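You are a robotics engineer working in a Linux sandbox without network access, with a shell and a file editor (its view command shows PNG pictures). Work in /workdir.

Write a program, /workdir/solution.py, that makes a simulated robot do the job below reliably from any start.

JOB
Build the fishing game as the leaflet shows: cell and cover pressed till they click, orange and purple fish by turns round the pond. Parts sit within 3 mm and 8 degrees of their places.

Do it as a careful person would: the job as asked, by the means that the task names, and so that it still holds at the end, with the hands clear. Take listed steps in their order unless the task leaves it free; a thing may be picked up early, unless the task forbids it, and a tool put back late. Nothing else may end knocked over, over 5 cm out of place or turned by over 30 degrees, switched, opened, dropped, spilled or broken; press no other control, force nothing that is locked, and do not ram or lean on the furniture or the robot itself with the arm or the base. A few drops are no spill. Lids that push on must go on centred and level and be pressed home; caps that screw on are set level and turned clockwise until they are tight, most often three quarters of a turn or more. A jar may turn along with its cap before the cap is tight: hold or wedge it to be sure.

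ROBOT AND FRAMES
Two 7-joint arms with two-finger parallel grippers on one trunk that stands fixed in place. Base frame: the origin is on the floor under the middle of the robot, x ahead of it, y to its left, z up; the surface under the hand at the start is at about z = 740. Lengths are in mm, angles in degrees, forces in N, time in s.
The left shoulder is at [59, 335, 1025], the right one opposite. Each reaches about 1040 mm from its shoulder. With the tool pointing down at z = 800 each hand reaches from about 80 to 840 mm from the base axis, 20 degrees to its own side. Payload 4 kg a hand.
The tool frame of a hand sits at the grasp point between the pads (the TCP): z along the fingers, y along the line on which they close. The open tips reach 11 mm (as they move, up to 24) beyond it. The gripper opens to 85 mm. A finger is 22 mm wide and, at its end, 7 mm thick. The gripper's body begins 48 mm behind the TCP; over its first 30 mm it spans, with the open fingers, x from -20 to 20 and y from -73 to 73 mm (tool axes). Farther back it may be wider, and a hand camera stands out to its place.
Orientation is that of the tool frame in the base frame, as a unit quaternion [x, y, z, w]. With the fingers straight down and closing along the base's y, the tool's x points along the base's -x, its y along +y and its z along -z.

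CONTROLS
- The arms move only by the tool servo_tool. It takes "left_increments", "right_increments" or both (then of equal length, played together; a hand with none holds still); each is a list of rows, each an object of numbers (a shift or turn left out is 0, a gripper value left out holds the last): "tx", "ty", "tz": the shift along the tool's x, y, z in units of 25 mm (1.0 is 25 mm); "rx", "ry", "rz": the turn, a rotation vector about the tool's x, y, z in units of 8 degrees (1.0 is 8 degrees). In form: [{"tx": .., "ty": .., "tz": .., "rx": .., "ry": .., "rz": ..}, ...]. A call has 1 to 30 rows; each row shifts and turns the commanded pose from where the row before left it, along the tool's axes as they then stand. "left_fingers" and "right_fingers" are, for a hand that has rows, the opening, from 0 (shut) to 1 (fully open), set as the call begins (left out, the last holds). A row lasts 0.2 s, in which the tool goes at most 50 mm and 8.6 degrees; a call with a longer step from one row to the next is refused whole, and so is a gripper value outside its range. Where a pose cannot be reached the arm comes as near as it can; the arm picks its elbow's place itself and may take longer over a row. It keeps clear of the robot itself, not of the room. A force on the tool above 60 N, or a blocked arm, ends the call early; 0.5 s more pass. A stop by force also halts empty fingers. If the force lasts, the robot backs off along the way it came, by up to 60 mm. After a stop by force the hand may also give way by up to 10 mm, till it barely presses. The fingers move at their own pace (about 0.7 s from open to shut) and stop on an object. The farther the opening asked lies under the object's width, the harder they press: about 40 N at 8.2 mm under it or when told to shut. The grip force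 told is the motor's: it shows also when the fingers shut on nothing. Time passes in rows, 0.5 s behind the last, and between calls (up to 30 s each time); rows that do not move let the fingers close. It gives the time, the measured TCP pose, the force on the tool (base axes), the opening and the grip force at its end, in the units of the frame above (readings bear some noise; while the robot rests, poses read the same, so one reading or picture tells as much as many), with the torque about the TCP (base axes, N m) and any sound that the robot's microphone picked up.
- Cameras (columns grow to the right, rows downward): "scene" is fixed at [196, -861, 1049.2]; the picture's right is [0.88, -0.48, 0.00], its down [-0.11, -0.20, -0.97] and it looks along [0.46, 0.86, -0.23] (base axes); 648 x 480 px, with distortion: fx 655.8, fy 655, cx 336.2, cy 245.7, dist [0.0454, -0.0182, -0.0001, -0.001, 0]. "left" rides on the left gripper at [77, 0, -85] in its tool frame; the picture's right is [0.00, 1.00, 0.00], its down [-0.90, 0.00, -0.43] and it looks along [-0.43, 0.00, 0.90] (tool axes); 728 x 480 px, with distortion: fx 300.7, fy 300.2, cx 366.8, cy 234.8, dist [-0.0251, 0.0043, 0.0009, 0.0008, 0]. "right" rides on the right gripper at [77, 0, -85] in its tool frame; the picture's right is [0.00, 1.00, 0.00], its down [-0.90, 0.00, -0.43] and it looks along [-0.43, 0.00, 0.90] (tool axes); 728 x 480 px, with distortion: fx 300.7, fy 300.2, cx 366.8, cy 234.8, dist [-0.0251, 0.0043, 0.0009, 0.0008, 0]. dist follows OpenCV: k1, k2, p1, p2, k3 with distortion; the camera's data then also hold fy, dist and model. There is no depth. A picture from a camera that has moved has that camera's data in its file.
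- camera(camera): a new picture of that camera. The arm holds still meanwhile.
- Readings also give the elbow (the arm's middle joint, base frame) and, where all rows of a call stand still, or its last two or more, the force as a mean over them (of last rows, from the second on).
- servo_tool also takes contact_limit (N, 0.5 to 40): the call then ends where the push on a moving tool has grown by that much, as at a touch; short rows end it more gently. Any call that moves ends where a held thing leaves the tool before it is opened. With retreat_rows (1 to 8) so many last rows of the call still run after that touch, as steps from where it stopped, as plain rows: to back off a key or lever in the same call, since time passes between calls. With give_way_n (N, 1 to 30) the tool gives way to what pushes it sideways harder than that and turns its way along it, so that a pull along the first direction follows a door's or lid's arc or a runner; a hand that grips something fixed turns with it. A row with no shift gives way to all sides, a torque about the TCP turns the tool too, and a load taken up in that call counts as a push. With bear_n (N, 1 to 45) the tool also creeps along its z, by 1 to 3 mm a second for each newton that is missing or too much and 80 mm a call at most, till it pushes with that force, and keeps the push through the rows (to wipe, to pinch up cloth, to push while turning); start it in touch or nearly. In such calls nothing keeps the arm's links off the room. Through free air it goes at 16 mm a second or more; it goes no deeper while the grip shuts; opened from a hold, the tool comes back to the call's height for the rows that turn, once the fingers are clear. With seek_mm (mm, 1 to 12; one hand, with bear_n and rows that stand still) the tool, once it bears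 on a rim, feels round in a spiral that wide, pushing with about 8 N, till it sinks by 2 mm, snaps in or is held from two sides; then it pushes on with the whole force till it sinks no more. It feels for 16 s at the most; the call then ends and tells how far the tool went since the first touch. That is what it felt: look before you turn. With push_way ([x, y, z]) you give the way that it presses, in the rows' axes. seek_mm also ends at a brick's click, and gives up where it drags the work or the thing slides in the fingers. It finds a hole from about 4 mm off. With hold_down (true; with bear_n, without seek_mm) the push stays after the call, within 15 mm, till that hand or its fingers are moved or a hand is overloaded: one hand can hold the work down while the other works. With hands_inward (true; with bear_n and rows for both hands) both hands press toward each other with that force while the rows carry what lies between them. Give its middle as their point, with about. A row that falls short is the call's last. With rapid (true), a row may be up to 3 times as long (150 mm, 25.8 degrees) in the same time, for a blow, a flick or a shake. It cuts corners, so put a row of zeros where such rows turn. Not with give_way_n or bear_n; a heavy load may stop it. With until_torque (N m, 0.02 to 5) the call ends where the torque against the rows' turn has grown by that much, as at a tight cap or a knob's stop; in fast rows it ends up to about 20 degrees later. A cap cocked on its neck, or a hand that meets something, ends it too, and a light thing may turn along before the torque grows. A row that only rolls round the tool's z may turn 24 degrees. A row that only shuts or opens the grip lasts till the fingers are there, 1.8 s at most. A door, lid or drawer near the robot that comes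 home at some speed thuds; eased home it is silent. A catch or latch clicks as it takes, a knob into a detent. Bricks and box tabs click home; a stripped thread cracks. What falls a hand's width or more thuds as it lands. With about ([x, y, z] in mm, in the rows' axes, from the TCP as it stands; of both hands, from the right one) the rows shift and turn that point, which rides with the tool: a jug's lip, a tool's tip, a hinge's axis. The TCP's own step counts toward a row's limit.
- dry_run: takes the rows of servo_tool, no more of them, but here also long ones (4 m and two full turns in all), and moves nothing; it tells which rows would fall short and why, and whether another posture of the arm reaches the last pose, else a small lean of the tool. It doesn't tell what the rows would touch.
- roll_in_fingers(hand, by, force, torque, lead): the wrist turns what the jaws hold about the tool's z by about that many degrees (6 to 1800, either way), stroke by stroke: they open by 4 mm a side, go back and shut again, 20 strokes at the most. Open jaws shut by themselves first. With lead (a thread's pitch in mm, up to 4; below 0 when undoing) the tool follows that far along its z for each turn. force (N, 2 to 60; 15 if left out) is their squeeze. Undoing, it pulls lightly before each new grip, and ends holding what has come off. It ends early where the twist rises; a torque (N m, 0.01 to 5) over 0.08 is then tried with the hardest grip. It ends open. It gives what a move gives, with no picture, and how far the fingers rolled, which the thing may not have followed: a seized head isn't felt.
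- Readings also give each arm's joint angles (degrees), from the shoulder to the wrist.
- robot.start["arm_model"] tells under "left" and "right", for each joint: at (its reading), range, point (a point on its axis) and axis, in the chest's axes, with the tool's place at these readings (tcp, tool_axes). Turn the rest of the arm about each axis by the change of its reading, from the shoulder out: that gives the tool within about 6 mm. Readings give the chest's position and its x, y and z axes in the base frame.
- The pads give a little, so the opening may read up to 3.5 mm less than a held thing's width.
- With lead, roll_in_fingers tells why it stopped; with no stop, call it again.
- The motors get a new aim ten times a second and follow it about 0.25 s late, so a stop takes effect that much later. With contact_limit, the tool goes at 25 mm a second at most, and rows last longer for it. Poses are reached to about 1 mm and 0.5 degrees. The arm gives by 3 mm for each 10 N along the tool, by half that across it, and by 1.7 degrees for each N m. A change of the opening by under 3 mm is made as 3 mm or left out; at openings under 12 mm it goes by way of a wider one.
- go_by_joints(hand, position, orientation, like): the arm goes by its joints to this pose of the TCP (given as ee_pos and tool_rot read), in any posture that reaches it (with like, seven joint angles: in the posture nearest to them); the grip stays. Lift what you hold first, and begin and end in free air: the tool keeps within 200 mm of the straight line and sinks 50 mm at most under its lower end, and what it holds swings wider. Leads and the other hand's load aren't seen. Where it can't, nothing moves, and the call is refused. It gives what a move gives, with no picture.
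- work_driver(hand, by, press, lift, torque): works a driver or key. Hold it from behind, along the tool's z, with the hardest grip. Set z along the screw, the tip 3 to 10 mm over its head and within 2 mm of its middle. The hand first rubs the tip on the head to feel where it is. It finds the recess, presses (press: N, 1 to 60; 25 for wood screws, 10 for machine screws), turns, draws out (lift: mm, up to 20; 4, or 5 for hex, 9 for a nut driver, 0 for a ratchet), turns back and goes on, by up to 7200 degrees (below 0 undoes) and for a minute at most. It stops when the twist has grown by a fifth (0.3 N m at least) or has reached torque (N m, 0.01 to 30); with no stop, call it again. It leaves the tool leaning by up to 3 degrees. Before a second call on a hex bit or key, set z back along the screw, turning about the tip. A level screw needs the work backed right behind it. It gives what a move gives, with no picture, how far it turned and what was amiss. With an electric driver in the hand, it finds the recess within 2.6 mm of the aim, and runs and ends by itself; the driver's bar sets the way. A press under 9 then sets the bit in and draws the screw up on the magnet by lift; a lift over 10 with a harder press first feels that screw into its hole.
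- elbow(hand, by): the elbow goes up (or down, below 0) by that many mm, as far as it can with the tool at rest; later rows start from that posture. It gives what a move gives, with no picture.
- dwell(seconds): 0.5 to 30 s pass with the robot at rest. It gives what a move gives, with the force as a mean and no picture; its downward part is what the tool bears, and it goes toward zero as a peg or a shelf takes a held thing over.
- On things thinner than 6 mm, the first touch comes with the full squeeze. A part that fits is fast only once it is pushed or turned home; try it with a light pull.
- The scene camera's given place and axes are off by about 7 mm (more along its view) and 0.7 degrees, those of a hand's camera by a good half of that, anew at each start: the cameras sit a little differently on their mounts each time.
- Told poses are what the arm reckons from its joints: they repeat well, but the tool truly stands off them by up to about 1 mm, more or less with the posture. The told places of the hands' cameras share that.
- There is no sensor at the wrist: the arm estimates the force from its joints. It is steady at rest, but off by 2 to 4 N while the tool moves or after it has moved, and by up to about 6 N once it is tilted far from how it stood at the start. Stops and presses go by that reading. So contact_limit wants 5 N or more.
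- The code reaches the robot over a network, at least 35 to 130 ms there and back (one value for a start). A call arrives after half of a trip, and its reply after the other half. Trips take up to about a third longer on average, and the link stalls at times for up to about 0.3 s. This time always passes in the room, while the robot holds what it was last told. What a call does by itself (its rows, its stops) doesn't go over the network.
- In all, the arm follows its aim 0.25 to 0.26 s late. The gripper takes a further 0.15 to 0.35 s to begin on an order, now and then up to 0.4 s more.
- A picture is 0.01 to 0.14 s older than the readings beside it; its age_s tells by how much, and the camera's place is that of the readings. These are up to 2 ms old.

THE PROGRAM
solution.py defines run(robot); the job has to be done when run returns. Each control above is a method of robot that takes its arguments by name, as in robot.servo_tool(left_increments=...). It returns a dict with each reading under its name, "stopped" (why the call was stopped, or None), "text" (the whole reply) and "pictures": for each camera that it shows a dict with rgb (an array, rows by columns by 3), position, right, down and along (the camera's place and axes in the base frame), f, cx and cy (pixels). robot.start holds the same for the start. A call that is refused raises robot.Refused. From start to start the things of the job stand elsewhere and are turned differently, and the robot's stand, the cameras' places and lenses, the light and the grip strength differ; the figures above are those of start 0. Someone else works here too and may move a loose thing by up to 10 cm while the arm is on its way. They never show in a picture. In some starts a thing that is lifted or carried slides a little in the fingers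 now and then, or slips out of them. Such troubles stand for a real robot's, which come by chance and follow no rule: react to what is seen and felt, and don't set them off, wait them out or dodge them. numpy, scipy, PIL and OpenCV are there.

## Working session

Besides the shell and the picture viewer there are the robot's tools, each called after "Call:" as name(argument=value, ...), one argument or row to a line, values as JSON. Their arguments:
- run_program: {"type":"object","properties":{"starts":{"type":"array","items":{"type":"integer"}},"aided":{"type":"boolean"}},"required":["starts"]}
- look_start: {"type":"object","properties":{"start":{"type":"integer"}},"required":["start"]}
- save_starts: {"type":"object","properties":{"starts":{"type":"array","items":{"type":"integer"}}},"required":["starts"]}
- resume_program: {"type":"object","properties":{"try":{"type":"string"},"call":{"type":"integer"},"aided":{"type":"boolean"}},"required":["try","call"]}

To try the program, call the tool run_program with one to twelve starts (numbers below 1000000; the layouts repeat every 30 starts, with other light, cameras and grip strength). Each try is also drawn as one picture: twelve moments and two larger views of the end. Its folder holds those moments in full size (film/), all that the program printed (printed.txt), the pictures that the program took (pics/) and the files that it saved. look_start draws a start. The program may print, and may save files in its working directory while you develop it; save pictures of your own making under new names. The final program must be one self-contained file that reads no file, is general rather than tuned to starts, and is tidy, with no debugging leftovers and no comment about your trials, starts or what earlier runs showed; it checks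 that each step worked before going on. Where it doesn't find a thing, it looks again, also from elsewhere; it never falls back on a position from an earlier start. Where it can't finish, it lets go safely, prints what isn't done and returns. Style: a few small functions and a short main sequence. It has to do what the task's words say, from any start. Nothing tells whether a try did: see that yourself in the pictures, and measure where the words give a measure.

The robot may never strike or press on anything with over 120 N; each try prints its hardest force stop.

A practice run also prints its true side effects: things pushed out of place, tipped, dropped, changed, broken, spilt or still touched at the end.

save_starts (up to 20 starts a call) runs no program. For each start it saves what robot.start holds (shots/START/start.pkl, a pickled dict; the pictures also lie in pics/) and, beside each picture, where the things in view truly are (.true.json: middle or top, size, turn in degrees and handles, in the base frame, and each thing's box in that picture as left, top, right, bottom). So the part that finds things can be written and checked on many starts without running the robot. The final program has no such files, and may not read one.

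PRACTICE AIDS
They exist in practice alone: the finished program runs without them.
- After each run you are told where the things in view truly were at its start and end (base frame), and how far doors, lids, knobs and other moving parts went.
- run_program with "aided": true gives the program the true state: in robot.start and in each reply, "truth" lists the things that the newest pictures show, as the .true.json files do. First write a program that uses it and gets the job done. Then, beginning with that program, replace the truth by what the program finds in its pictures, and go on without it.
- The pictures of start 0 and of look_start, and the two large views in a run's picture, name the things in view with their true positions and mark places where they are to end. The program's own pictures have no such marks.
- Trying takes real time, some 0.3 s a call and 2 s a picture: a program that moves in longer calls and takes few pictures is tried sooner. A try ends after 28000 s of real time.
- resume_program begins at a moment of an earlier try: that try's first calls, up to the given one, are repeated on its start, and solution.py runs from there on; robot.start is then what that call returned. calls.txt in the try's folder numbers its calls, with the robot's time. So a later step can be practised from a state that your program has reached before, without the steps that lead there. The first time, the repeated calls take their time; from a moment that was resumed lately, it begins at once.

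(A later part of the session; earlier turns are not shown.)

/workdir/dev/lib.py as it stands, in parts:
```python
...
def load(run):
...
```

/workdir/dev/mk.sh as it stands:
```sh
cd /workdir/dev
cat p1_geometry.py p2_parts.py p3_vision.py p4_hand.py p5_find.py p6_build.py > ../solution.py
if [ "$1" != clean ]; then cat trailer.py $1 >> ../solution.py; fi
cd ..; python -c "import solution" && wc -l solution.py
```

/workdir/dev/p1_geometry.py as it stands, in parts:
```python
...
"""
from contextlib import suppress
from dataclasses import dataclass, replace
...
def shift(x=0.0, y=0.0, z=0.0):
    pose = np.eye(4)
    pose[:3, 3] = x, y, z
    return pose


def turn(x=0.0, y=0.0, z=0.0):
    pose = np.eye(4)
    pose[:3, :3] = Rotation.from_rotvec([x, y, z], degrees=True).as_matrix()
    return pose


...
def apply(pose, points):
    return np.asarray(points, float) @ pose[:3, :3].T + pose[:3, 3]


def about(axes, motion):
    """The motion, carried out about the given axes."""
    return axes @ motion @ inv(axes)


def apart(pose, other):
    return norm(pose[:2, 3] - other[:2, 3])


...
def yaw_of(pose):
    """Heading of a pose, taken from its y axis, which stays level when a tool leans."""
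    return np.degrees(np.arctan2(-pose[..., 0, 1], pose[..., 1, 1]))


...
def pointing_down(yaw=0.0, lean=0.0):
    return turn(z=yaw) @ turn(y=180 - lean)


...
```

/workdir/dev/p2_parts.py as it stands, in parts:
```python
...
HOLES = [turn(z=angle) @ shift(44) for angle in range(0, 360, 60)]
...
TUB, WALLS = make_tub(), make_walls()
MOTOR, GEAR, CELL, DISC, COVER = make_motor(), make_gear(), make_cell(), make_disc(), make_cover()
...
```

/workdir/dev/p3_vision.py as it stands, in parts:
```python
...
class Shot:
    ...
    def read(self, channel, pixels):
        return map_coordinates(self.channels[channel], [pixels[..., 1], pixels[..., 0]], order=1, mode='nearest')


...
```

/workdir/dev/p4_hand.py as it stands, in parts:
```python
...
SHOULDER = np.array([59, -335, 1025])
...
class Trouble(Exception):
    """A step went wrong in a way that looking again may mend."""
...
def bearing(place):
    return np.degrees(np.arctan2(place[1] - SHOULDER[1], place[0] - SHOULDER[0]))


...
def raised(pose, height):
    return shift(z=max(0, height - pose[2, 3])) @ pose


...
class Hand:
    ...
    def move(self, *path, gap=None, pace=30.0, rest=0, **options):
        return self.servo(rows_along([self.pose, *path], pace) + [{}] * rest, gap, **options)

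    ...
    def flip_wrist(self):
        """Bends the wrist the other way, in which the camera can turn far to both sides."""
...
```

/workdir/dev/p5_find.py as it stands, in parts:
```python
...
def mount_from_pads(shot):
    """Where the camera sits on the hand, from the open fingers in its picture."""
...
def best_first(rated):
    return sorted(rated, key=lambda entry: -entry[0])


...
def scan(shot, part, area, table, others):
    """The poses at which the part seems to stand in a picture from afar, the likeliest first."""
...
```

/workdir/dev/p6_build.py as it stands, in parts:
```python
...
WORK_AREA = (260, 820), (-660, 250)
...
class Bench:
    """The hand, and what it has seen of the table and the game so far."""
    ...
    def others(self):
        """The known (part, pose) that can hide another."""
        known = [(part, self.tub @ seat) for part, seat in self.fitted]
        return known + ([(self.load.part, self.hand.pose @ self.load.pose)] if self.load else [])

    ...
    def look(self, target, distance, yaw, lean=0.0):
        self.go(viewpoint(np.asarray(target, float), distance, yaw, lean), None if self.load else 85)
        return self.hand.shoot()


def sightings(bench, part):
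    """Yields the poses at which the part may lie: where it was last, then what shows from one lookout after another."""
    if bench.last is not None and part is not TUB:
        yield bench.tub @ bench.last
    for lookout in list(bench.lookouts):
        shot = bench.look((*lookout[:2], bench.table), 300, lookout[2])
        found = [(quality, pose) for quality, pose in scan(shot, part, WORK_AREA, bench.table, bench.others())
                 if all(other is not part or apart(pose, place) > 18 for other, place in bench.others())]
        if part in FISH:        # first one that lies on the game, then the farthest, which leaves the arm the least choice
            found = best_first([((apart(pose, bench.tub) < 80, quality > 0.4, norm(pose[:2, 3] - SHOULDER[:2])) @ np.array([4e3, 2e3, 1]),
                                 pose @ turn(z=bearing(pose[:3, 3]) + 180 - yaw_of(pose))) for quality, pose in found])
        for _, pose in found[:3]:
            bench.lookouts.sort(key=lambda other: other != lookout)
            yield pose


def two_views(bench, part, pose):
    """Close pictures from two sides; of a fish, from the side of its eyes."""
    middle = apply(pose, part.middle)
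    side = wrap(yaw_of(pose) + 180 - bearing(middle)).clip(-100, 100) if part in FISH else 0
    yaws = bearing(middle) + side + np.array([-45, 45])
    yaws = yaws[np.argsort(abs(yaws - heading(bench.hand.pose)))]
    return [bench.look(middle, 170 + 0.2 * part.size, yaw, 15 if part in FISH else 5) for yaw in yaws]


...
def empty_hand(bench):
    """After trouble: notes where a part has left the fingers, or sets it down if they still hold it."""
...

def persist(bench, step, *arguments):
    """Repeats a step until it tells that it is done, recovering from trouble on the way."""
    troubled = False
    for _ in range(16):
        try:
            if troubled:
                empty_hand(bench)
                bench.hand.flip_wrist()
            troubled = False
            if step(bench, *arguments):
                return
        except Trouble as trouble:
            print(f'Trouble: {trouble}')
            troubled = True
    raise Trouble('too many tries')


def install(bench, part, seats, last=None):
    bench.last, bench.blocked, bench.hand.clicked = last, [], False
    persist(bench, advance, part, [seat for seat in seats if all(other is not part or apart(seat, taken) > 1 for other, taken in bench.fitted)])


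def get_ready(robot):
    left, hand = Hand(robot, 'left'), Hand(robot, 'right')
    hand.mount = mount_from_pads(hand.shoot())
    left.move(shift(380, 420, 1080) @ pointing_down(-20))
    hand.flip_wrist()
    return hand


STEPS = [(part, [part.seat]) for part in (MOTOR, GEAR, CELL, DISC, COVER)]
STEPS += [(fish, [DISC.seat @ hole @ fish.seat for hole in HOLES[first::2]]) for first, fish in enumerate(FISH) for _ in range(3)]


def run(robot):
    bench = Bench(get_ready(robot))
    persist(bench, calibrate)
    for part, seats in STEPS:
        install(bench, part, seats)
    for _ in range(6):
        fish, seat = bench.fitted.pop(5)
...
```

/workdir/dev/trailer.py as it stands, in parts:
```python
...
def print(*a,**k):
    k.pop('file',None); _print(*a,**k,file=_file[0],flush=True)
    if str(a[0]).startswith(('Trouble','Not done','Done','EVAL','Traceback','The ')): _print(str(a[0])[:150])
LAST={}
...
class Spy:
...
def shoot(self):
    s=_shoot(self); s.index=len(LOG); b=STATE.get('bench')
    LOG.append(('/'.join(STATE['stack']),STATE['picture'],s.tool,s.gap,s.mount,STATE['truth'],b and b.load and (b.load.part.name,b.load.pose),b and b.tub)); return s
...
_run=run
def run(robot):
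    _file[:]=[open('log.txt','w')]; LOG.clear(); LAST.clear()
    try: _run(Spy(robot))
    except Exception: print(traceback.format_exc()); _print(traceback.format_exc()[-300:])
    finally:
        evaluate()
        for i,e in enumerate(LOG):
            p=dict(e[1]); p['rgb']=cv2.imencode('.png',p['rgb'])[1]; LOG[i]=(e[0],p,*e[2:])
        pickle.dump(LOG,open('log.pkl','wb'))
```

```bash
cd /workdir/dev; python - <<'E'
s=open('p1_geometry.py').read()
s=s.replace("from contextlib import suppress","from collections import Counter\nfrom contextlib import suppress")
open('p1_geometry.py','w').write(s)

s=open('p5_find.py').read()
s=s.replace("key=lambda entry: -entry[0])","key=lambda entry: entry[0], reverse=True)")
open('p5_find.py','w').write(s)

s=open('p6_build.py').read()
a,b=s.index("def sightings"),s.index("def two_views")
s=s[:a]+'''def urgency(bench, quality, fish):
    """A fish that lies on the game comes first, then the farthest, which leaves the arm the least choice."""
    return apart(fish, bench.tub) < 80, quality > 0.4, norm(fish[:2, 3] - SHOULDER[:2])


def sightings(bench, part):
    """Yields the poses at which the part may lie: where it was last, then what one lookout after another shows."""
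    if bench.last is not None and part is not TUB:
        yield bench.tub @ bench.last
    for lookout in list(bench.lookouts):
        shot = bench.look((*lookout[:2], bench.table), 300, lookout[2])
        found = [(quality, pose) for quality, pose in scan(shot, part, WORK_AREA, bench.table, bench.others())
                 if all(other is not part or apart(pose, place) > 18 for other, place in bench.others())]
        if part in FISH:
            found = [(quality, pose @ turn(z=bearing(pose[:3, 3]) + 180 - yaw_of(pose))) for quality, pose in found]
            found.sort(key=lambda entry: urgency(bench, *entry), reverse=True)
        for _, pose in found[:3]:
            bench.lookouts.sort(key=lambda other: other != lookout)
            yield pose


'''+s[b:]
a=s.index("def persist")
s=s[:a]+'''def persist(bench, step, *arguments):
    """Repeats a step until it tells that it is done, recovering from trouble on the way."""
    trouble = None
    for _ in range(16):
        try:
            if trouble:
                empty_hand(bench)
                bench.hand.flip_wrist()
            trouble = None
            if step(bench, *arguments):
                return
        except Trouble as error:
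            trouble = error
            print(f'Trying again: {trouble}.')
    raise trouble or Trouble('a part does not go home')


# ---------------------------------------------------------------- the job

STEPS = [(part, [part.seat]) for part in (MOTOR, GEAR, CELL, DISC, COVER)]
STEPS += [(fish, [DISC.seat @ hole @ fish.seat for hole in HOLES[first::2]])
          for first, fish in enumerate(FISH) for _ in range(3)]


def get_ready(bench):
    """Parks the left hand out of the way, and makes the right one ready to look about."""
    bench.hand.mount = mount_from_pads(bench.hand.shoot())
    Hand(bench.hand.robot, 'left').move(shift(380, 420, 1080) @ pointing_down(-20))
    bench.hand.flip_wrist()


def install(bench, part, seats, last=None):
    """Fits the part to one of the seats that are still free."""
    taken = [seat for other, seat in bench.fitted if other is part]
    bench.last, bench.blocked, bench.hand.clicked = last, [], False
    persist(bench, advance, part, [seat for seat in seats if all(apart(seat, other) > 1 for other in taken)])


def recheck_fish(bench):
    """Looks at each fish once more, and sets it right if it was nudged while the others were fitted."""
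    for fish, seat in [(part, seat) for part, seat in bench.fitted if part in FISH]:
        bench.fitted = [(part, other) for part, other in bench.fitted if other is not seat]
        install(bench, fish, [seat], last=seat)


def stand_clear(bench):
    empty_hand(bench)
    return not bench.hand.move(raised(bench.hand.pose, bench.table + 170))


def run(robot):
    bench = Bench(Hand(robot, 'right'))
    try:
        get_ready(bench)
        persist(bench, calibrate)
        for part, seats in STEPS:
            install(bench, part, seats)
        recheck_fish(bench)
        print('The game is built.')
    except (Trouble, robot.Refused) as reason:
        missing = Counter(part.name for part, _ in STEPS) - Counter(part.name for part, _ in bench.fitted)
        print(f'Stopped: {reason}. Not fitted: {", ".join(missing.elements())}.')
    with suppress(Trouble, robot.Refused):
        persist(bench, stand_clear)
'''
open('p6_build.py','w').write(s)
s=open('trailer.py').read()
s=s.replace("('Trouble','Not done','Done','EVAL','Traceback','The ')","('Trying','Stopped','EVAL','Traceback')")
s=s.replace("    try: _run(Spy(robot))\n","    try:\n        _run(Spy(robot)); b=STATE['bench']; b.look(apply(b.tub,(35,0,10)),260,0)\n")
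open('trailer.py','w').write(s)
E
sh mk.sh; awk 'length>120' p*.py | wc -l; rm -rf ../runs/*/pics
```

```text
1183 solution.py
18
```

Call:
run_program(
  starts=[15,16,17,18,19,20],
  aided=true,
)

```text
start 15: the program ran to its end; ended at 669 s after 349 calls; force stops 0; side effects: none; picture: runs/014_start15/film.png
truly, at the start (base frame, mm): game tub middle [592.0, -119.0, 755.0], turned -84.0 degrees; game motor middle [546.0, -285.0, 748.0], turned 3.0 degrees; drive gear middle [487.0, -270.0, 747.0], turned -74.0 degrees; pond disc middle [584.0, 111.0, 754.0], turned -103.0 degrees; orange fish middle [730.0, 140.0, 759.0], turned -140.0 degrees; purple fish middle [730.0, 8.0, 759.0], turned -115.0 degrees; orange fish middle [730.0, 96.0, 759.0], turned -90.0 degrees; purple fish middle [730.0, -36.0, 759.0], turned -65.0 degrees; orange fish middle [730.0, 52.0, 759.0], turned -40.0 degrees; purple fish middle [730.0, -80.0, 759.0], turned -15.0 degrees; red cell middle [469.0, -344.0, 747.0], turned -118.0 degrees; motor cover middle [682.0, -318.0, 750.0], turned -59.0 degrees; black lever middle [575.0, 289.0, 763.0], turned -90.0 degrees; white plunger middle [575.0, 340.0, 757.0], turned 90.0 degrees; labelled cover middle [675.0, 315.0, 754.0], turned -90.0 degrees; open housing middle [615.0, 480.0, 754.0], turned -90.0 degrees
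truly, at the end (base frame, mm): game tub middle [592.0, -119.0, 755.0], turned -83.0 degrees; game motor middle [586.0, -186.0, 754.0], turned 6.0 degrees; drive gear middle [598.0, -168.0, 759.0], turned -84.0 degrees; pond disc middle [589.0, -90.0, 766.0], turned -143.0 degrees; orange fish middle [549.0, -72.0, 761.0], turned -113.0 degrees; purple fish middle [585.0, -46.0, 761.0], turned -175.0 degrees; orange fish middle [595.0, -133.0, 761.0], turned 9.0 degrees; purple fish middle [554.0, -115.0, 761.0], turned -53.0 degrees; orange fish middle [624.0, -64.0, 761.0], turned 126.0 degrees; purple fish middle [629.0, -108.0, 761.0], turned 69.0 degrees; motor cover middle [600.0, -190.0, 760.0], turned -83.0 degrees; fishing game leaflet middle [892.0, -113.0, 873.0], turned -94.0 degrees; white plunger middle [575.0, 340.0, 757.0], turned 90.0 degrees; black lever middle [575.0, 289.0, 763.0], turned -90.0 degrees; open housing middle [615.0, 480.0, 754.0], turned -90.0 degrees
EVAL ok mot 1.0/-1/0 gea 0.4/0/0 cel 1.0/0/0 dis 1.0/0/0 cov 1.1/0/0 ora 1.2/0/0 pur 2.1/-2/0 ora 1.3/2/0 pur 1.1/0/0 ora 1.4/-1/0 pur 1.6/2/0

start 16: the program ran to its end; ended at 621 s after 340 calls; force stops 0; side effects: none; picture: runs/014_start16/film.png
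truly, at the start (base frame, mm): game tub middle [586.0, -116.0, 755.0], turned -91.0 degrees; game motor middle [566.0, -283.0, 748.0], turned 9.0 degrees; drive gear middle [470.0, -305.0, 747.0], turned -55.0 degrees; pond disc middle [576.0, 114.0, 754.0], turned -79.0 degrees; orange fish middle [730.0, 140.0, 759.0], turned -140.0 degrees; purple fish middle [730.0, 8.0, 759.0], turned -115.0 degrees; orange fish middle [730.0, 96.0, 759.0], turned -90.0 degrees; purple fish middle [730.0, -36.0, 759.0], turned -65.0 degrees; orange fish middle [730.0, 52.0, 759.0], turned -40.0 degrees; purple fish middle [730.0, -80.0, 759.0], turned -15.0 degrees; red cell middle [462.0, -373.0, 747.0], turned -66.0 degrees; motor cover middle [658.0, -295.0, 750.0], turned -70.0 degrees; black lever middle [575.0, 289.0, 763.0], turned -90.0 degrees; white plunger middle [575.0, 340.0, 757.0], turned 90.0 degrees; labelled cover middle [675.0, 315.0, 754.0], turned -90.0 degrees; open housing middle [615.0, 480.0, 754.0], turned -90.0 degrees
truly, at the end (base frame, mm): game tub middle [587.0, -116.0, 755.0], turned -91.0 degrees; game motor middle [573.0, -181.0, 754.0], turned 0.0 degrees; drive gear middle [587.0, -166.0, 759.0], turned -70.0 degrees; pond disc middle [587.0, -86.0, 766.0], turned -90.0 degrees; orange fish middle [550.0, -64.0, 761.0], turned -120.0 degrees; purple fish middle [549.0, -109.0, 761.0], turned -62.0 degrees; orange fish middle [588.0, -131.0, 761.0], turned -1.0 degrees; purple fish middle [626.0, -109.0, 761.0], turned 59.0 degrees; orange fish middle [625.0, -65.0, 761.0], turned 121.0 degrees; purple fish middle [588.0, -42.0, 761.0], turned -178.0 degrees; motor cover middle [586.0, -187.0, 760.0], turned -91.0 degrees; fishing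 game leaflet middle [894.0, -1.0, 873.0], turned -83.0 degrees; white plunger middle [575.0, 340.0, 757.0], turned 90.0 degrees; black lever middle [575.0, 289.0, 763.0], turned -90.0 degrees; open housing middle [615.0, 480.0, 754.0], turned -90.0 degrees; labelled cover middle [675.0, 315.0, 754.0], turned -90.0 degrees
EVAL ok mot 1.3/1/0 gea 1.3/0/0 cel 1.1/1/0 dis 0.5/1/0 cov 0.5/0/0 ora 0.7/1/0 pur 1.7/-1/0 ora 1.6/0/0 pur 0.8/0/0 ora 1.1/2/0 pur 0.3/3/0

start 17: the program ran to its end; ended at 647 s after 348 calls; force stops 0; side effects: none; picture: runs/014_start17/film.png
truly, at the start (base frame, mm): game tub middle [572.0, -103.0, 755.0], turned -86.0 degrees; game motor middle [618.0, -251.0, 748.0], turned 20.0 degrees; drive gear middle [543.0, -382.0, 747.0], turned -102.0 degrees; pond disc middle [503.0, 109.0, 754.0], turned -101.0 degrees; orange fish middle [730.0, 140.0, 759.0], turned -140.0 degrees; purple fish middle [730.0, 8.0, 759.0], turned -115.0 degrees; orange fish middle [730.0, 96.0, 759.0], turned -90.0 degrees; purple fish middle [730.0, -36.0, 759.0], turned -65.0 degrees; orange fish middle [730.0, 52.0, 759.0], turned -40.0 degrees; purple fish middle [730.0, -80.0, 759.0], turned -15.0 degrees; red cell middle [692.0, -425.0, 747.0], turned -69.0 degrees; motor cover middle [690.0, -357.0, 750.0], turned -87.0 degrees; black lever middle [575.0, 289.0, 763.0], turned -90.0 degrees; white plunger middle [575.0, 340.0, 757.0], turned 90.0 degrees; labelled cover middle [675.0, 315.0, 754.0], turned -90.0 degrees; open housing middle [615.0, 480.0, 754.0], turned -90.0 degrees
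truly, at the end (base frame, mm): game tub middle [572.0, -104.0, 755.0], turned -85.0 degrees; game motor middle [564.0, -171.0, 754.0], turned 4.0 degrees; drive gear middle [576.0, -153.0, 759.0], turned -100.0 degrees; pond disc middle [570.0, -74.0, 766.0], turned -146.0 degrees; orange fish middle [530.0, -55.0, 761.0], turned -115.0 degrees; purple fish middle [533.0, -99.0, 761.0], turned -56.0 degrees; orange fish middle [606.0, -49.0, 761.0], turned 125.0 degrees; purple fish middle [610.0, -93.0, 761.0], turned 63.0 degrees; orange fish middle [573.0, -119.0, 761.0], turned 3.0 degrees; purple fish middle [567.0, -30.0, 761.0], turned -172.0 degrees; motor cover middle [578.0, -174.0, 760.0], turned -85.0 degrees; white plunger middle [575.0, 340.0, 757.0], turned 90.0 degrees; black lever middle [575.0, 289.0, 763.0], turned -90.0 degrees; fishing game leaflet middle [930.0, -23.0, 873.0], turned -90.0 degrees; open housing middle [615.0, 480.0, 754.0], turned -90.0 degrees
EVAL ok mot 1.3/-1/0 gea 0.3/0/0 cel 0.7/-1/0 dis 0.6/-1/0 cov 0.4/0/0 ora 0.7/0/0 pur 0.5/-1/0 ora 0.6/0/0 pur 0.8/-2/0 ora 1.1/-2/0 pur 1.5/3/0

start 18: the program ran to its end; ended at 681 s after 350 calls; force stops 0; side effects: none; picture: runs/014_start18/film.png
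truly, at the start (base frame, mm): game tub middle [591.0, -125.0, 755.0], turned -105.0 degrees; game motor middle [629.0, -304.0, 748.0], turned 9.0 degrees; drive gear middle [524.0, -323.0, 747.0], turned -80.0 degrees; pond disc middle [580.0, 110.0, 754.0], turned -90.0 degrees; orange fish middle [730.0, 140.0, 759.0], turned -140.0 degrees; purple fish middle [730.0, 8.0, 759.0], turned -115.0 degrees; orange fish middle [730.0, 96.0, 759.0], turned -90.0 degrees; purple fish middle [730.0, -36.0, 759.0], turned -65.0 degrees; orange fish middle [730.0, 52.0, 759.0], turned -40.0 degrees; purple fish middle [730.0, -80.0, 759.0], turned -15.0 degrees; red cell middle [661.0, -432.0, 747.0], turned -94.0 degrees; motor cover middle [653.0, -372.0, 750.0], turned -95.0 degrees; black lever middle [575.0, 289.0, 763.0], turned -90.0 degrees; white plunger middle [575.0, 340.0, 757.0], turned 90.0 degrees; labelled cover middle [675.0, 315.0, 754.0], turned -90.0 degrees; open housing middle [615.0, 480.0, 754.0], turned -90.0 degrees
truly, at the end (base frame, mm): game tub middle [590.0, -125.0, 755.0], turned -105.0 degrees; game motor middle [561.0, -185.0, 754.0], turned -15.0 degrees; drive gear middle [578.0, -173.0, 759.0], turned -108.0 degrees; pond disc middle [598.0, -96.0, 766.0], turned -105.0 degrees; orange fish middle [567.0, -66.0, 761.0], turned -134.0 degrees; purple fish middle [555.0, -107.0, 761.0], turned -77.0 degrees; orange fish middle [640.0, -84.0, 761.0], turned 106.0 degrees; purple fish middle [629.0, -127.0, 761.0], turned 44.0 degrees; orange fish middle [586.0, -139.0, 761.0], turned -14.0 degrees; purple fish middle [609.0, -54.0, 761.0], turned 166.0 degrees; motor cover middle [573.0, -193.0, 760.0], turned -105.0 degrees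; fishing game leaflet middle [899.0, -103.0, 873.0], turned -89.0 degrees; white plunger middle [575.0, 340.0, 757.0], turned 90.0 degrees; black lever middle [575.0, 289.0, 763.0], turned -90.0 degrees; open housing middle [615.0, 480.0, 754.0], turned -90.0 degrees
EVAL ok mot 1.7/0/0 gea 1.0/0/0 cel 1.6/0/0 dis 0.2/0/0 cov 1.3/0/0 ora 1.1/1/0 pur 0.5/-2/0 ora 0.7/1/0 pur 0.2/-1/0 ora 0.6/1/0 pur 0.5/1/0

start 19: the program ran to its end; ended at 635 s after 350 calls; force stops 0; side effects: none; picture: runs/014_start19/film.png
truly, at the start (base frame, mm): game tub middle [598.0, -118.0, 755.0], turned -100.0 degrees; game motor middle [567.0, -293.0, 748.0], turned -11.0 degrees; drive gear middle [459.0, -201.0, 747.0], turned -95.0 degrees; pond disc middle [546.0, 107.0, 754.0], turned -107.0 degrees; orange fish middle [730.0, 140.0, 759.0], turned -140.0 degrees; purple fish middle [730.0, 8.0, 759.0], turned -115.0 degrees; orange fish middle [730.0, 96.0, 759.0], turned -90.0 degrees; purple fish middle [730.0, -36.0, 759.0], turned -65.0 degrees; orange fish middle [730.0, 52.0, 759.0], turned -40.0 degrees; purple fish middle [730.0, -80.0, 759.0], turned -15.0 degrees; red cell middle [499.0, -325.0, 747.0], turned -70.0 degrees; motor cover middle [676.0, -353.0, 750.0], turned -124.0 degrees; black lever middle [575.0, 289.0, 763.0], turned -90.0 degrees; white plunger middle [575.0, 340.0, 757.0], turned 90.0 degrees; labelled cover middle [675.0, 315.0, 754.0], turned -90.0 degrees; open housing middle [615.0, 480.0, 754.0], turned -90.0 degrees
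truly, at the end (base frame, mm): game tub middle [599.0, -119.0, 755.0], turned -100.0 degrees; game motor middle [574.0, -181.0, 754.0], turned -9.0 degrees; drive gear middle [590.0, -167.0, 759.0], turned -132.0 degrees; pond disc middle [604.0, -90.0, 766.0], turned -101.0 degrees; orange fish middle [571.0, -60.0, 761.0], turned -132.0 degrees; purple fish middle [563.0, -104.0, 761.0], turned -72.0 degrees; orange fish middle [595.0, -133.0, 761.0], turned -11.0 degrees; purple fish middle [638.0, -119.0, 761.0], turned 50.0 degrees; orange fish middle [646.0, -76.0, 761.0], turned 108.0 degrees; purple fish middle [613.0, -47.0, 761.0], turned 171.0 degrees; motor cover middle [586.0, -189.0, 760.0], turned -100.0 degrees; fishing game leaflet middle [908.0, -158.0, 873.0], turned -92.0 degrees; white plunger middle [575.0, 340.0, 757.0], turned 90.0 degrees; black lever middle [575.0, 289.0, 763.0], turned -90.0 degrees; open housing middle [615.0, 480.0, 754.0], turned -90.0 degrees
EVAL ok mot 0.7/1/0 gea 0.6/0/0 cel 0.9/-1/0 dis 0.6/-1/0 cov 0.9/0/0 ora 1.3/-2/0 pur 0.5/-2/0 ora 1.6/-1/0 pur 1.3/0/0 ora 1.7/-2/0 pur 1.4/1/0

start 20: the program ran to its end; ended at 659 s after 357 calls; force stops 0; side effects: none; picture: runs/014_start20/film.png
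truly, at the start (base frame, mm): game tub middle [576.0, -115.0, 755.0], turned -74.0 degrees; game motor middle [573.0, -276.0, 748.0], turned -36.0 degrees; drive gear middle [421.0, -307.0, 747.0], turned -87.0 degrees; pond disc middle [509.0, 123.0, 754.0], turned -119.0 degrees; orange fish middle [730.0, 140.0, 759.0], turned -140.0 degrees; purple fish middle [730.0, 8.0, 759.0], turned -115.0 degrees; orange fish middle [730.0, 96.0, 759.0], turned -90.0 degrees; purple fish middle [730.0, -36.0, 759.0], turned -65.0 degrees; orange fish middle [730.0, 52.0, 759.0], turned -40.0 degrees; purple fish middle [730.0, -80.0, 759.0], turned -15.0 degrees; red cell middle [498.0, -373.0, 747.0], turned -74.0 degrees; motor cover middle [699.0, -327.0, 750.0], turned -83.0 degrees; black lever middle [575.0, 289.0, 763.0], turned -90.0 degrees; white plunger middle [575.0, 340.0, 757.0], turned 90.0 degrees; labelled cover middle [675.0, 315.0, 754.0], turned -90.0 degrees; open housing middle [615.0, 480.0, 754.0], turned -90.0 degrees
truly, at the end (base frame, mm): game tub middle [577.0, -115.0, 755.0], turned -73.0 degrees; game motor middle [583.0, -182.0, 754.0], turned 17.0 degrees; drive gear middle [592.0, -163.0, 759.0], turned -88.0 degrees; pond disc middle [568.0, -87.0, 766.0], turned -133.0 degrees; orange fish middle [599.0, -55.0, 761.0], turned 139.0 degrees; purple fish middle [556.0, -45.0, 761.0], turned -165.0 degrees; orange fish middle [525.0, -78.0, 761.0], turned -102.0 degrees; purple fish middle [538.0, -119.0, 761.0], turned -43.0 degrees; orange fish middle [581.0, -129.0, 761.0], turned 18.0 degrees; purple fish middle [611.0, -97.0, 761.0], turned 79.0 degrees; motor cover middle [597.0, -183.0, 760.0], turned -73.0 degrees; fishing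 game leaflet middle [863.0, -46.0, 873.0], turned -89.0 degrees; white plunger middle [575.0, 340.0, 757.0], turned 90.0 degrees; black lever middle [575.0, 289.0, 763.0], turned -90.0 degrees; open housing middle [615.0, 480.0, 754.0], turned -90.0 degrees
Trying again: the disc is no longer where it was.
EVAL ok mot 1.1/0/0 gea 1.3/0/0 cel 1.4/0/0 dis 0.7/0/0 cov 0.8/0/0 ora 1.2/2/0 pur 1.0/-2/0 ora 1.6/1/0 pur 0.6/0/0 ora 0.6/1/0 pur 0.8/2/0
```

View /workdir/runs/014_start20/film.png

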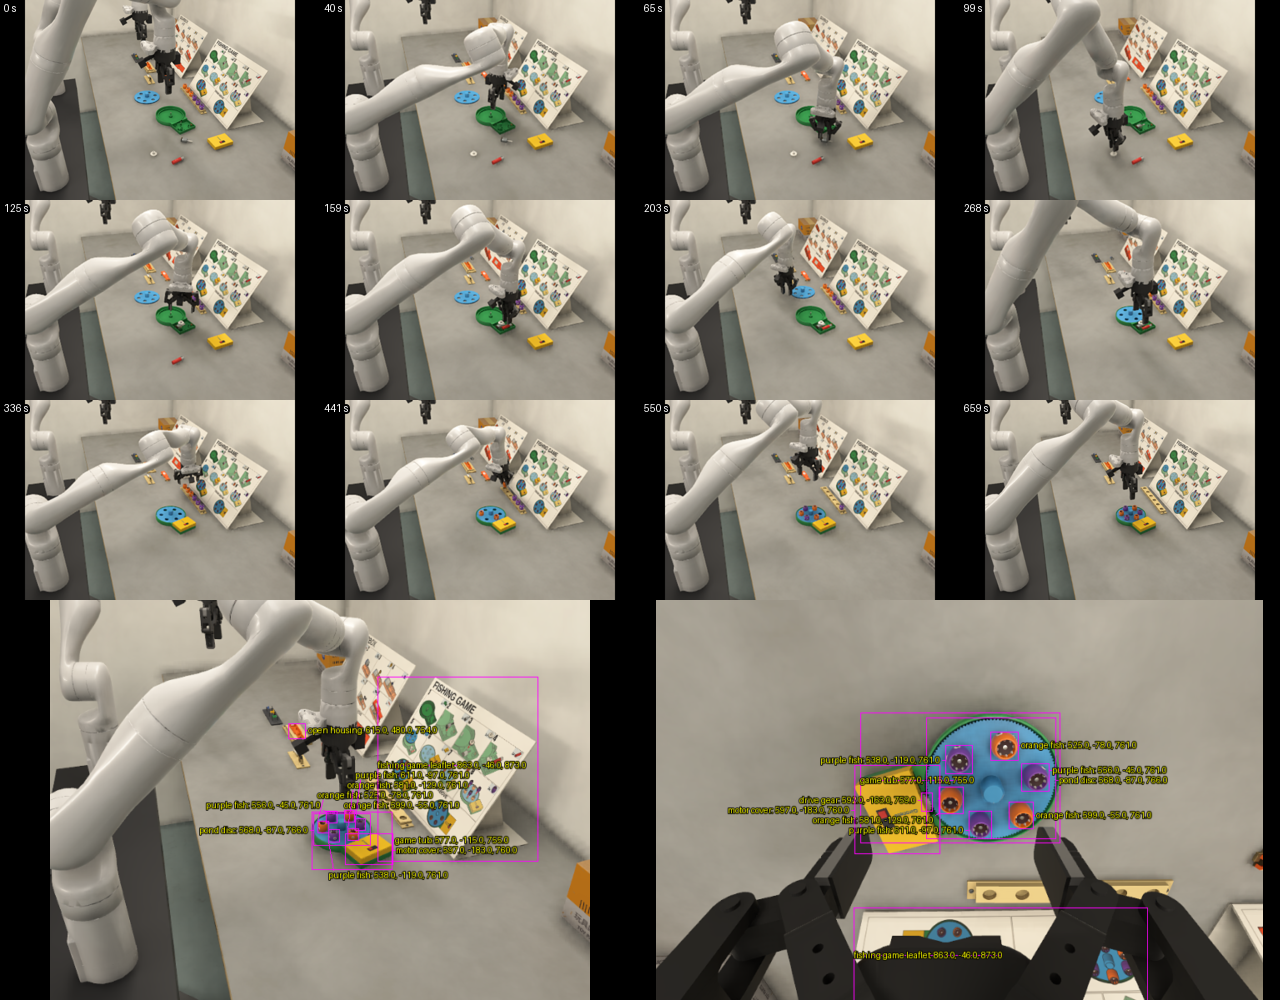

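```bash
cd /workdir; ls v start0/pics; ls runs/014_start20 runs/014_start20/film; cat runs/014_start20/printed.txt | head
```

```text
start0/pics:
000_left.json
000_left.png
000_right.json
000_right.png
000_scene.json
000_scene.png

v:
a.png
b.png
e_box-90.png
e_box.png
e_box90.png
e_box_top.png
e_cover.png
e_disc.png
e_fish.png
e_leaf865_-140.png
e_leaf865_-230.png
e_leaf865_-50.png
e_leaf865_40.png
e_leaf945_-140.png
e_leaf945_-230.png
e_leaf945_-50.png
e_leaf945_40.png
e_leaf_low1.png
e_leaf_low2.png
e_leaflet.png
e_motor.png
e_motor90.png
e_pond.png
m.png
m2.png
runs/014_start20:
calls.txt
film
film.png
log.pkl
log.txt
pics
printed.txt
solution.py

runs/014_start20/film:
00_0s.png
01_40s.png
02_65s.png
03_99s.png
04_125s.png
05_159s.png
06_203s.png
07_268s.png
08_336s.png
09_441s.png
10_550s.png
11_659s.png
Trying again: the disc is no longer where it was.
EVAL ok mot 1.1/0/0 gea 1.3/0/0 cel 1.4/0/0 dis 0.7/0/0 cov 0.8/0/0 ora 1.2/2/0 pur 1.0/-2/0 ora 1.6/1/0 pur 0.6/0/0 ora 0.6/1/0 pur 0.8/2/0
```

View /workdir/v/e_leaflet.png

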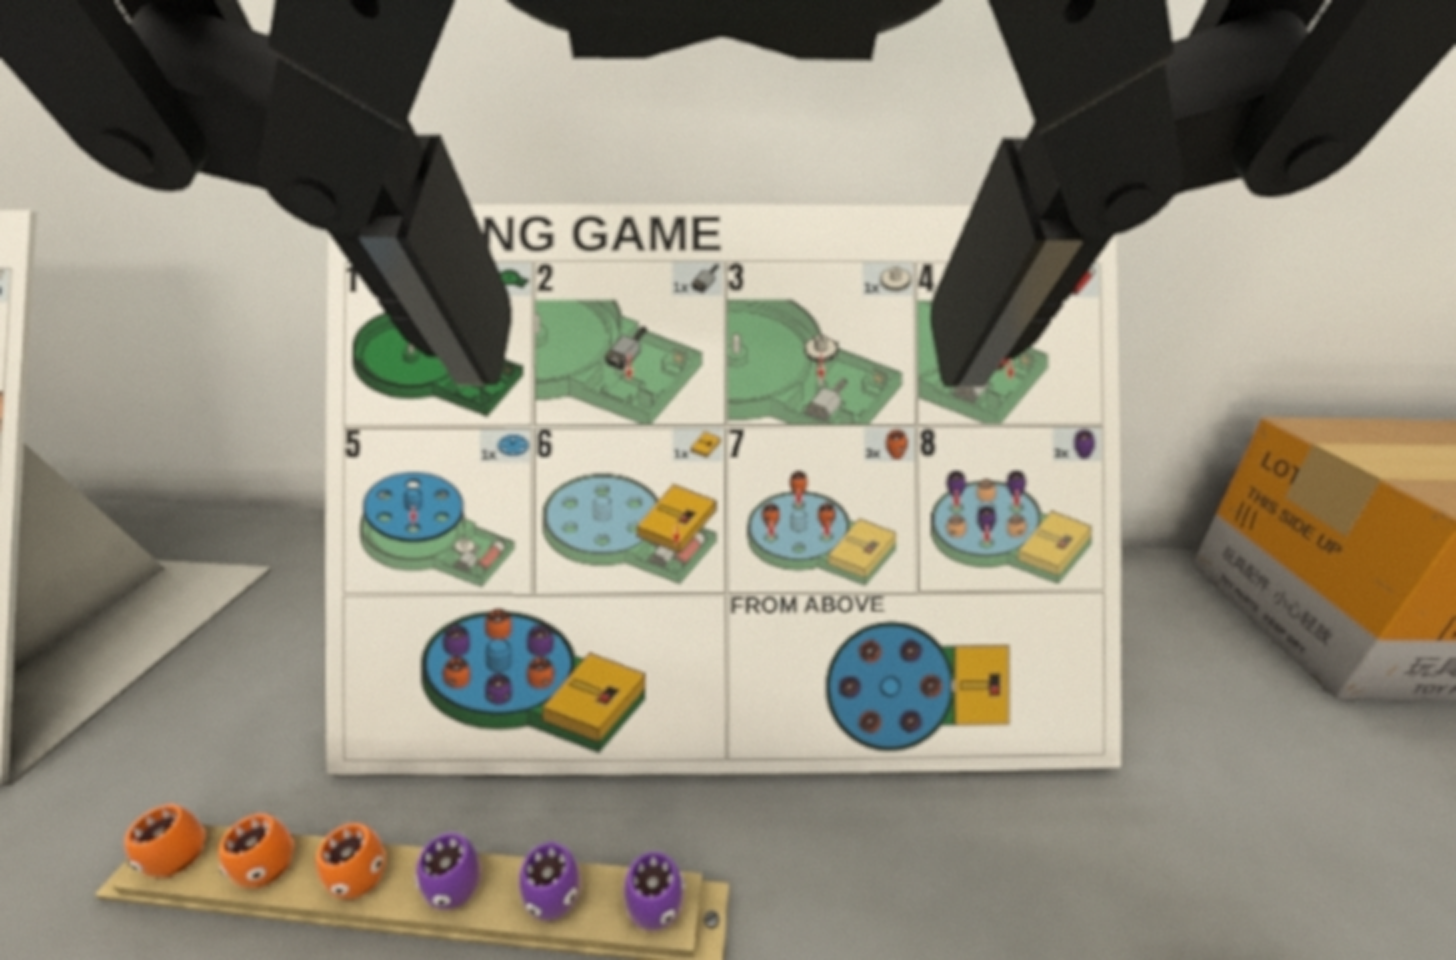

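View /workdir/start0/pics/000_right.png

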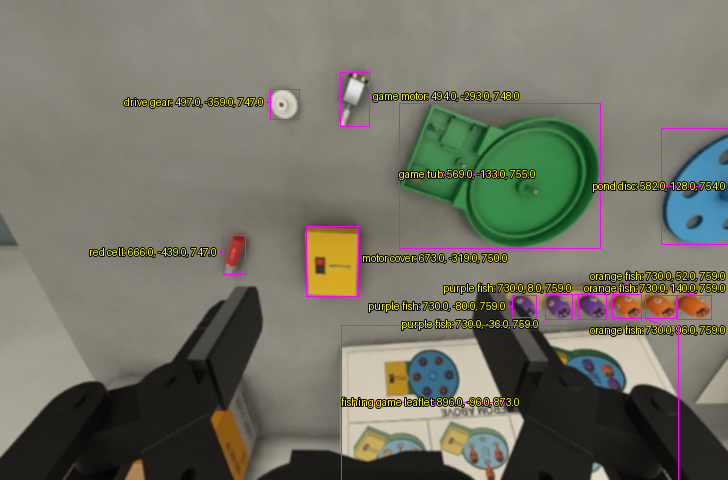

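```bash
cd /workdir; python - <<'E'
import json,glob
out=[]
for k in range(30):
    T={}
    for f in glob.glob(f'shots/{k}/pics/*.true.json'):
        for t in json.load(open(f))['things']: T[t['name']]=t
    if T: out.append((k,T['game tub']['yaw'],T.get('pond disc',{}).get('yaw')))
print(out)
E
python - <<'E'
import json
t=json.load(open('/workdir/shots/0/pics/000_scene.true.json'))
print({k:v for k,v in t.items() if k!='things'})
for x in t['things']:
    if x['name'] in('pond disc','orange fish','drive gear'): print(x)
E
```

```text
[(0, -108.0, -90.0), (1, -91.0, -72.0), (2, -87.0, -80.0), (3, -72.0, -93.0), (4, -92.0, -91.0), (5, -74.0, -103.0), (6, -90.0, -106.0), (7, -93.0, -99.0), (8, -61.0, -96.0), (9, -87.0, -57.0), (10, -83.0, -66.0), (11, -122.0, -76.0), (12, -88.0, -114.0), (13, -98.0, -108.0), (14, -95.0, -75.0), (15, -84.0, -103.0), (16, -91.0, -79.0), (17, -86.0, -101.0), (18, -105.0, -90.0), (19, -100.0, -107.0), (20, -74.0, -119.0), (21, -104.0, -78.0), (22, -93.0, -83.0), (23, -84.0, -84.0), (24, -105.0, -93.0), (25, -87.0, -73.0), (26, -74.0, -73.0), (27, -93.0, -115.0), (28, -107.0, -102.0), (29, -84.0, -80.0)]
{'time_s': 0.0}
{'name': 'drive gear', 'centre': [497.0, -359.0, 747.0], 'size': [24.0, 24.0, 14.0], 'yaw': -84.0, 'tilt': 0, 'foot_top_z': [740.0, 754.0], 'box': [347, 388, 374, 410]}
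{'name': 'pond disc', 'centre': [582.0, 128.0, 754.0], 'size': [130.0, 132.0, 28.0], 'yaw': -90.0, 'tilt': 0, 'foot_top_z': [740.0, 768.0], 'box': [221, 256, 301, 285]}
{'name': 'orange fish', 'centre': [730.0, 140.0, 759.0], 'size': [24.0, 24.0, 31.0], 'yaw': -140.0, 'tilt': 0, 'foot_top_z': [744.0, 775.0], 'box': [328, 242, 341, 257]}
{'name': 'orange fish', 'centre': [730.0, 96.0, 759.0], 'size': [24.0, 24.0, 31.0], 'yaw': -90.0, 'tilt': 0, 'foot_top_z': [744.0, 775.0], 'box': [340, 247, 354, 263]}
{'name': 'orange fish', 'centre': [730.0, 52.0, 759.0], 'size': [24.0, 24.0, 31.0], 'yaw': -40.0, 'tilt': 0, 'foot_top_z': [744.0, 775.0], 'box': [352, 252, 366, 269]}
```

```bash
cd /workdir/dev; awk 'length>120 {print FILENAME":"FNR": "$0}' p*.py; grep -n " $" p*.py; for k in 15 16 17 18 19 20; do grep -h "measure\|in_fingers" ../runs/014_start$k/log.txt | awk '{print}' | grep -c RUMM; done; grep -h "measure" ../runs/014_start*/log.txt | awk '{n=$3; for(i=1;i<=NF;i++) if($i ~ /^q=/) print n, substr($i,3)}' | sort -k1,1 -k2,2n | awk '{if($1!=p){printf "\n%s:",$1; p=$1; c=0} if(c++<12) printf " %s",$2}'
```

```text
p2_parts.py:23:     faces = [Solid(box([11.25], (side * (half + 1.5), side * (half + 6.55)), (tip - 37.35, tip - 3.3))) for side in (1, -1)]
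p2_parts.py:100:     faces, bores = ([Solid(rings((radius, z))) for z in heights] for radius, heights in ((12.45, (5.05, -0.05)), (2.25, (14, 0))))
p2_parts.py:113:                 grips=grips_at(14, (0, 0, 5), (0, 180)), holds=[holds_across(14, (x, 0, 7), (0, 180)) for x in (-16, 0, 16)],
p2_parts.py:126:     shell, switch = Solid(box((-29.35, 29.35), (-42.75, 42.75), (2.9, 18.4))), Solid(box((8.1, 20.1), (-11.9, 11.9), [18.4]))
p2_parts.py:128:                 grips=grips_at(58.7, (0, 0, 11.5), (90, -90)), holds=[holds_across(58.7, (0, y, 14), (90, -90)) for y in (-25, 25)],
p3_vision.py:21:         self.channels = {'green': g - (r + b) / 2, 'blue': b - (r + g) / 2, 'yellow': (g - b) / 1.5, 'red': (r - g) / 1.5,
p3_vision.py:22:                          'purple': (r + b) / 2 - g, 'unlit': -b, 'light': gaussian_filter(np.minimum(r, b), 1.2), 'dark': -grey, 'any': grey,
p3_vision.py:45:         return map_coordinates(cv2.dilate(hidden, np.ones((7, 7))), [pixels[..., 1], pixels[..., 0]], order=0, cval=1) == 0
p3_vision.py:124:             step = -np.linalg.solve(slope.T * weight @ slope + np.diag(spread ** -2), slope.T * weight @ miss + x / spread ** 2)
p5_find.py:30:         near, far = (gaussian_filter(values * seen, (s, s, 0)) / (gaussian_filter(seen, (s, s, 0)) + 1e-6) for s in (2, 5))
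p5_find.py:52:                 points, normals = (found[::1 + len(shots)] for found in visible_outline(shot, part, solids, view @ pose, []))
p5_find.py:78:             matches = slide_to_match([shot], part, shift(*place) @ attitudes(part, 0) @ inv(shift(*middle)), box(steps, steps, [0]))
p5_find.py:79:             guesses += [(score, pose) for score, pose in matches[:1] if score > 0.2 and colour_share(shot, part, pose, others) > 0.3]
p5_find.py:143:             pose, support = locate([shot], model, guess, (4, 0.4, 3, 1, 6, 4 * spin), reaches=(6, 4, 3, 2, 2), axes=pads)
p6_build.py:107:                 ((shot, TUB, inv(shot.tool @ mount) @ pose, [(shot.fingers, inv(mount))]), (shot, pads, inv(mount), []))]
p6_build.py:146:         poses, grips = np.repeat(pose @ np.array(part.twins), len(grips), axis=0), np.tile(grips, (len(part.twins), 1, 1))
p6_build.py:164:     """(extra cost, pose) on the bare spot: upright, or else lying crosswise to the arm, from where it can be stood up."""
p6_build.py:179:     seen, support = locate([hand.shoot()], part, pose, spread, bench.others(), (4, 3, 2, 2), shift(*apply(pose, part.middle)))
p2_parts.py:93:                [('dark', (-10, 0, 9), 6), ('light', (27, 0, 8), 5)], 
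5
2
4
3
3
4

cell: 0.83 0.84 0.87 0.87 0.88 0.88 0.88 0.90 0.91 0.92 0.93 0.94
cover: 0.06 0.07 0.07 0.09 0.11 0.18 0.76 0.79 0.81 0.81 0.81 0.82
disc: 0.89 0.96 0.97 0.97 0.97 0.97 0.97 0.98 0.98 0.98 0.99 0.99
gear: 0.60 0.61 0.62 0.62 0.63 0.67 0.68 0.69 0.70 0.70 0.74 0.78
motor: 0.68 0.71 0.72 0.75 0.76 0.81 0.82 0.83 0.84 0.89 0.89 0.93
orange: 0.68 0.72 0.72 0.74 0.74 0.75 0.75 0.76 0.76 0.76 0.77 0.77
purple: 0.72 0.73 0.74 0.75 0.75 0.76 0.76 0.76 0.76 0.76 0.77 0.77
tub: 0.90 0.96 0.98 1.00 1.00 1.00
```

```bash
cd /workdir; for k in 15 18; do awk '/== cover/,/== orange/' runs/014_start$k/log.txt | cut -c1-200; done
```

```text
== cover t=245.6 call 127
    scan #40 [(0.13, 584, 271)]
    measure #42 cover q=0.09 [585.4  278.8  738.7  179.98] truth-est [  96.6 -596.8    1.9] yaw 121 tilt 0/0 RUMMAGED
    scan #43 [(0.79, 682, -317)]
    measure #45 cover q=0.82 [ 681.82 -317.96  741.97  -58.75] truth-est [ 0.17 -0.04 -1.37] yaw -0 tilt 0/0 
    plan cost 1 goal [ 600.11 -189.73  752.28  -83.51] tilt 0 width 59 leans 0 0
    pick #46 cover 1.00 moved [ 0.16 -0.06 -0.01 -0.   -0.01 -0.03] truth-est [ 0.14  0.13 -1.36] yaw -0 tilt 0/0
    picked: tool yaw 31 lean 0 gap 58.8
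    in_fingers #47 0.94 moved [ 0.05  0.38  0.09  0.04 -0.16  0.04] truth-est [-0.2   0.39 -1.25] yaw 0 tilt 0/0
    insert/aim/track_tub #47 tub 1.00 moved [ 0.06 -0.11 -0.26  0.01 -0.01 -0.01] truth-est [-0.02  0.66 -0.34] yaw 1 tilt 0/0
    in_fingers #48 1.02 moved [ 0.02 -0.1   0.08  0.02 -0.11 -0.  ] truth-est [ 0.15 -0.41 -1.43] yaw 0 tilt 0/0
    insert/aim/track_tub #48 tub 1.00 moved [-0.17  0.14  0.25  0.01  0.01  0.04] truth-est [-0.15  0.47 -0.58] yaw 0 tilt 0/0
    let go at [100.95   0.29  11.66   0.01  -0.07  -0.06] F [-2.5, -0.9, 5.2]
    measure #50 cover q=0.81 [ 600.53 -189.93  753.02  -83.49] truth-est [-0.53 -0.07 -1.42] yaw -1 tilt 0/0 
    find/track_tub #50 tub 0.99 moved [ 0.11  0.11 -0.12 -0.01  0.   -0.09] truth-est [-0.22  0.58 -0.45] yaw 1 tilt 0/0
    press/track_tub #51 tub 1.00 moved [ 0.15 -0.19  0.1   0.02 -0.    0.03] truth-est [-0.06  0.75 -0.55] yaw 1 tilt 0/0
    HEARD snap call 169
    press done, call 170
    measure #53 cover q=0.83 [ 600.4  -189.77  751.65  -83.46] truth-est [-0.4  -0.31 -1.05] yaw 0 tilt 0/1 
    find/track_tub #53 tub 0.98 moved [-0.11  0.21 -0.26 -0.01  0.   -0.01] truth-est [-0.25  0.63 -0.29] yaw 1 tilt 0/0
== orange fish t=329.6 call 174
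== cover t=242.1 call 127
    scan #40 [(0.14, 741, 69), (0.12, 584, 260)]
    measure #42 cover q=0.18 [ 743.45   75.78  738.26 -179.96] truth-est [ -90.45 -447.77    2.34] yaw 85 tilt 0/0 RUMMAGED
    measure #44 cover q=0.06 [ 584.99  266.92  736.9  -179.92] truth-est [  68.01 -638.92    3.7 ] yaw 85 tilt 0/0 RUMMAGED
    scan #45 [(0.97, 652, -371)]
    measure #47 cover q=0.82 [ 652.74 -371.6   742.26  -94.99] truth-est [ 0.26 -0.4  -1.66] yaw -0 tilt 0/0 
    plan cost 2 goal [ 572.24 -193.33  752.39 -104.55] tilt 0 width 59 leans 0 0
    pick #48 cover 1.00 moved [ 0.08  0.03  0.02 -0.   -0.01 -0.04] truth-est [ 0.24 -0.32 -1.68] yaw 0 tilt 0/0
    picked: tool yaw -5 lean 0 gap 58.8
    in_fingers #49 1.10 moved [ 0.02 -0.11  0.08  0.13 -0.07 -0.06] truth-est [-0.16 -0.28 -1.27] yaw -1 tilt 0/0
    insert/aim/track_tub #49 tub 1.00 moved [-0.3  -0.13  0.02  0.01  0.01  0.04] truth-est [ 0.06 -0.32 -0.87] yaw -0 tilt 0/0
    let go at [100.62  -0.04  12.06   0.2    0.27   0.1 ] F [-0.5, 0.1, -0.2]
    measure #51 cover q=1.00 [ 571.94 -193.    753.5  -104.46] truth-est [ 0.06 -1.   -1.9 ] yaw -1 tilt 0/0 
    find/track_tub #51 tub 0.98 moved [ 0.19  0.04 -0.05  0.   -0.01 -0.04] truth-est [ 0.09 -0.14 -0.82] yaw -0 tilt 0/0
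    press/track_tub #52 tub 1.00 moved [ 0.23  0.09  0.14  0.03  0.   -0.02] truth-est [ 0.08  0.1  -0.96] yaw -0 tilt 0/0
    HEARD snap call 168
    press done, call 169
    measure #54 cover q=1.00 [ 572.25 -193.    752.51 -104.4 ] truth-est [ 0.75  0.   -1.91] yaw 0 tilt 0/0 
    find/track_tub #54 tub 1.00 moved [-0.42 -0.06 -0.08 -0.   -0.02  0.05] truth-est [-0.01 -0.32 -0.89] yaw 1 tilt 0/0
== orange fish t=331.4 call 173
```

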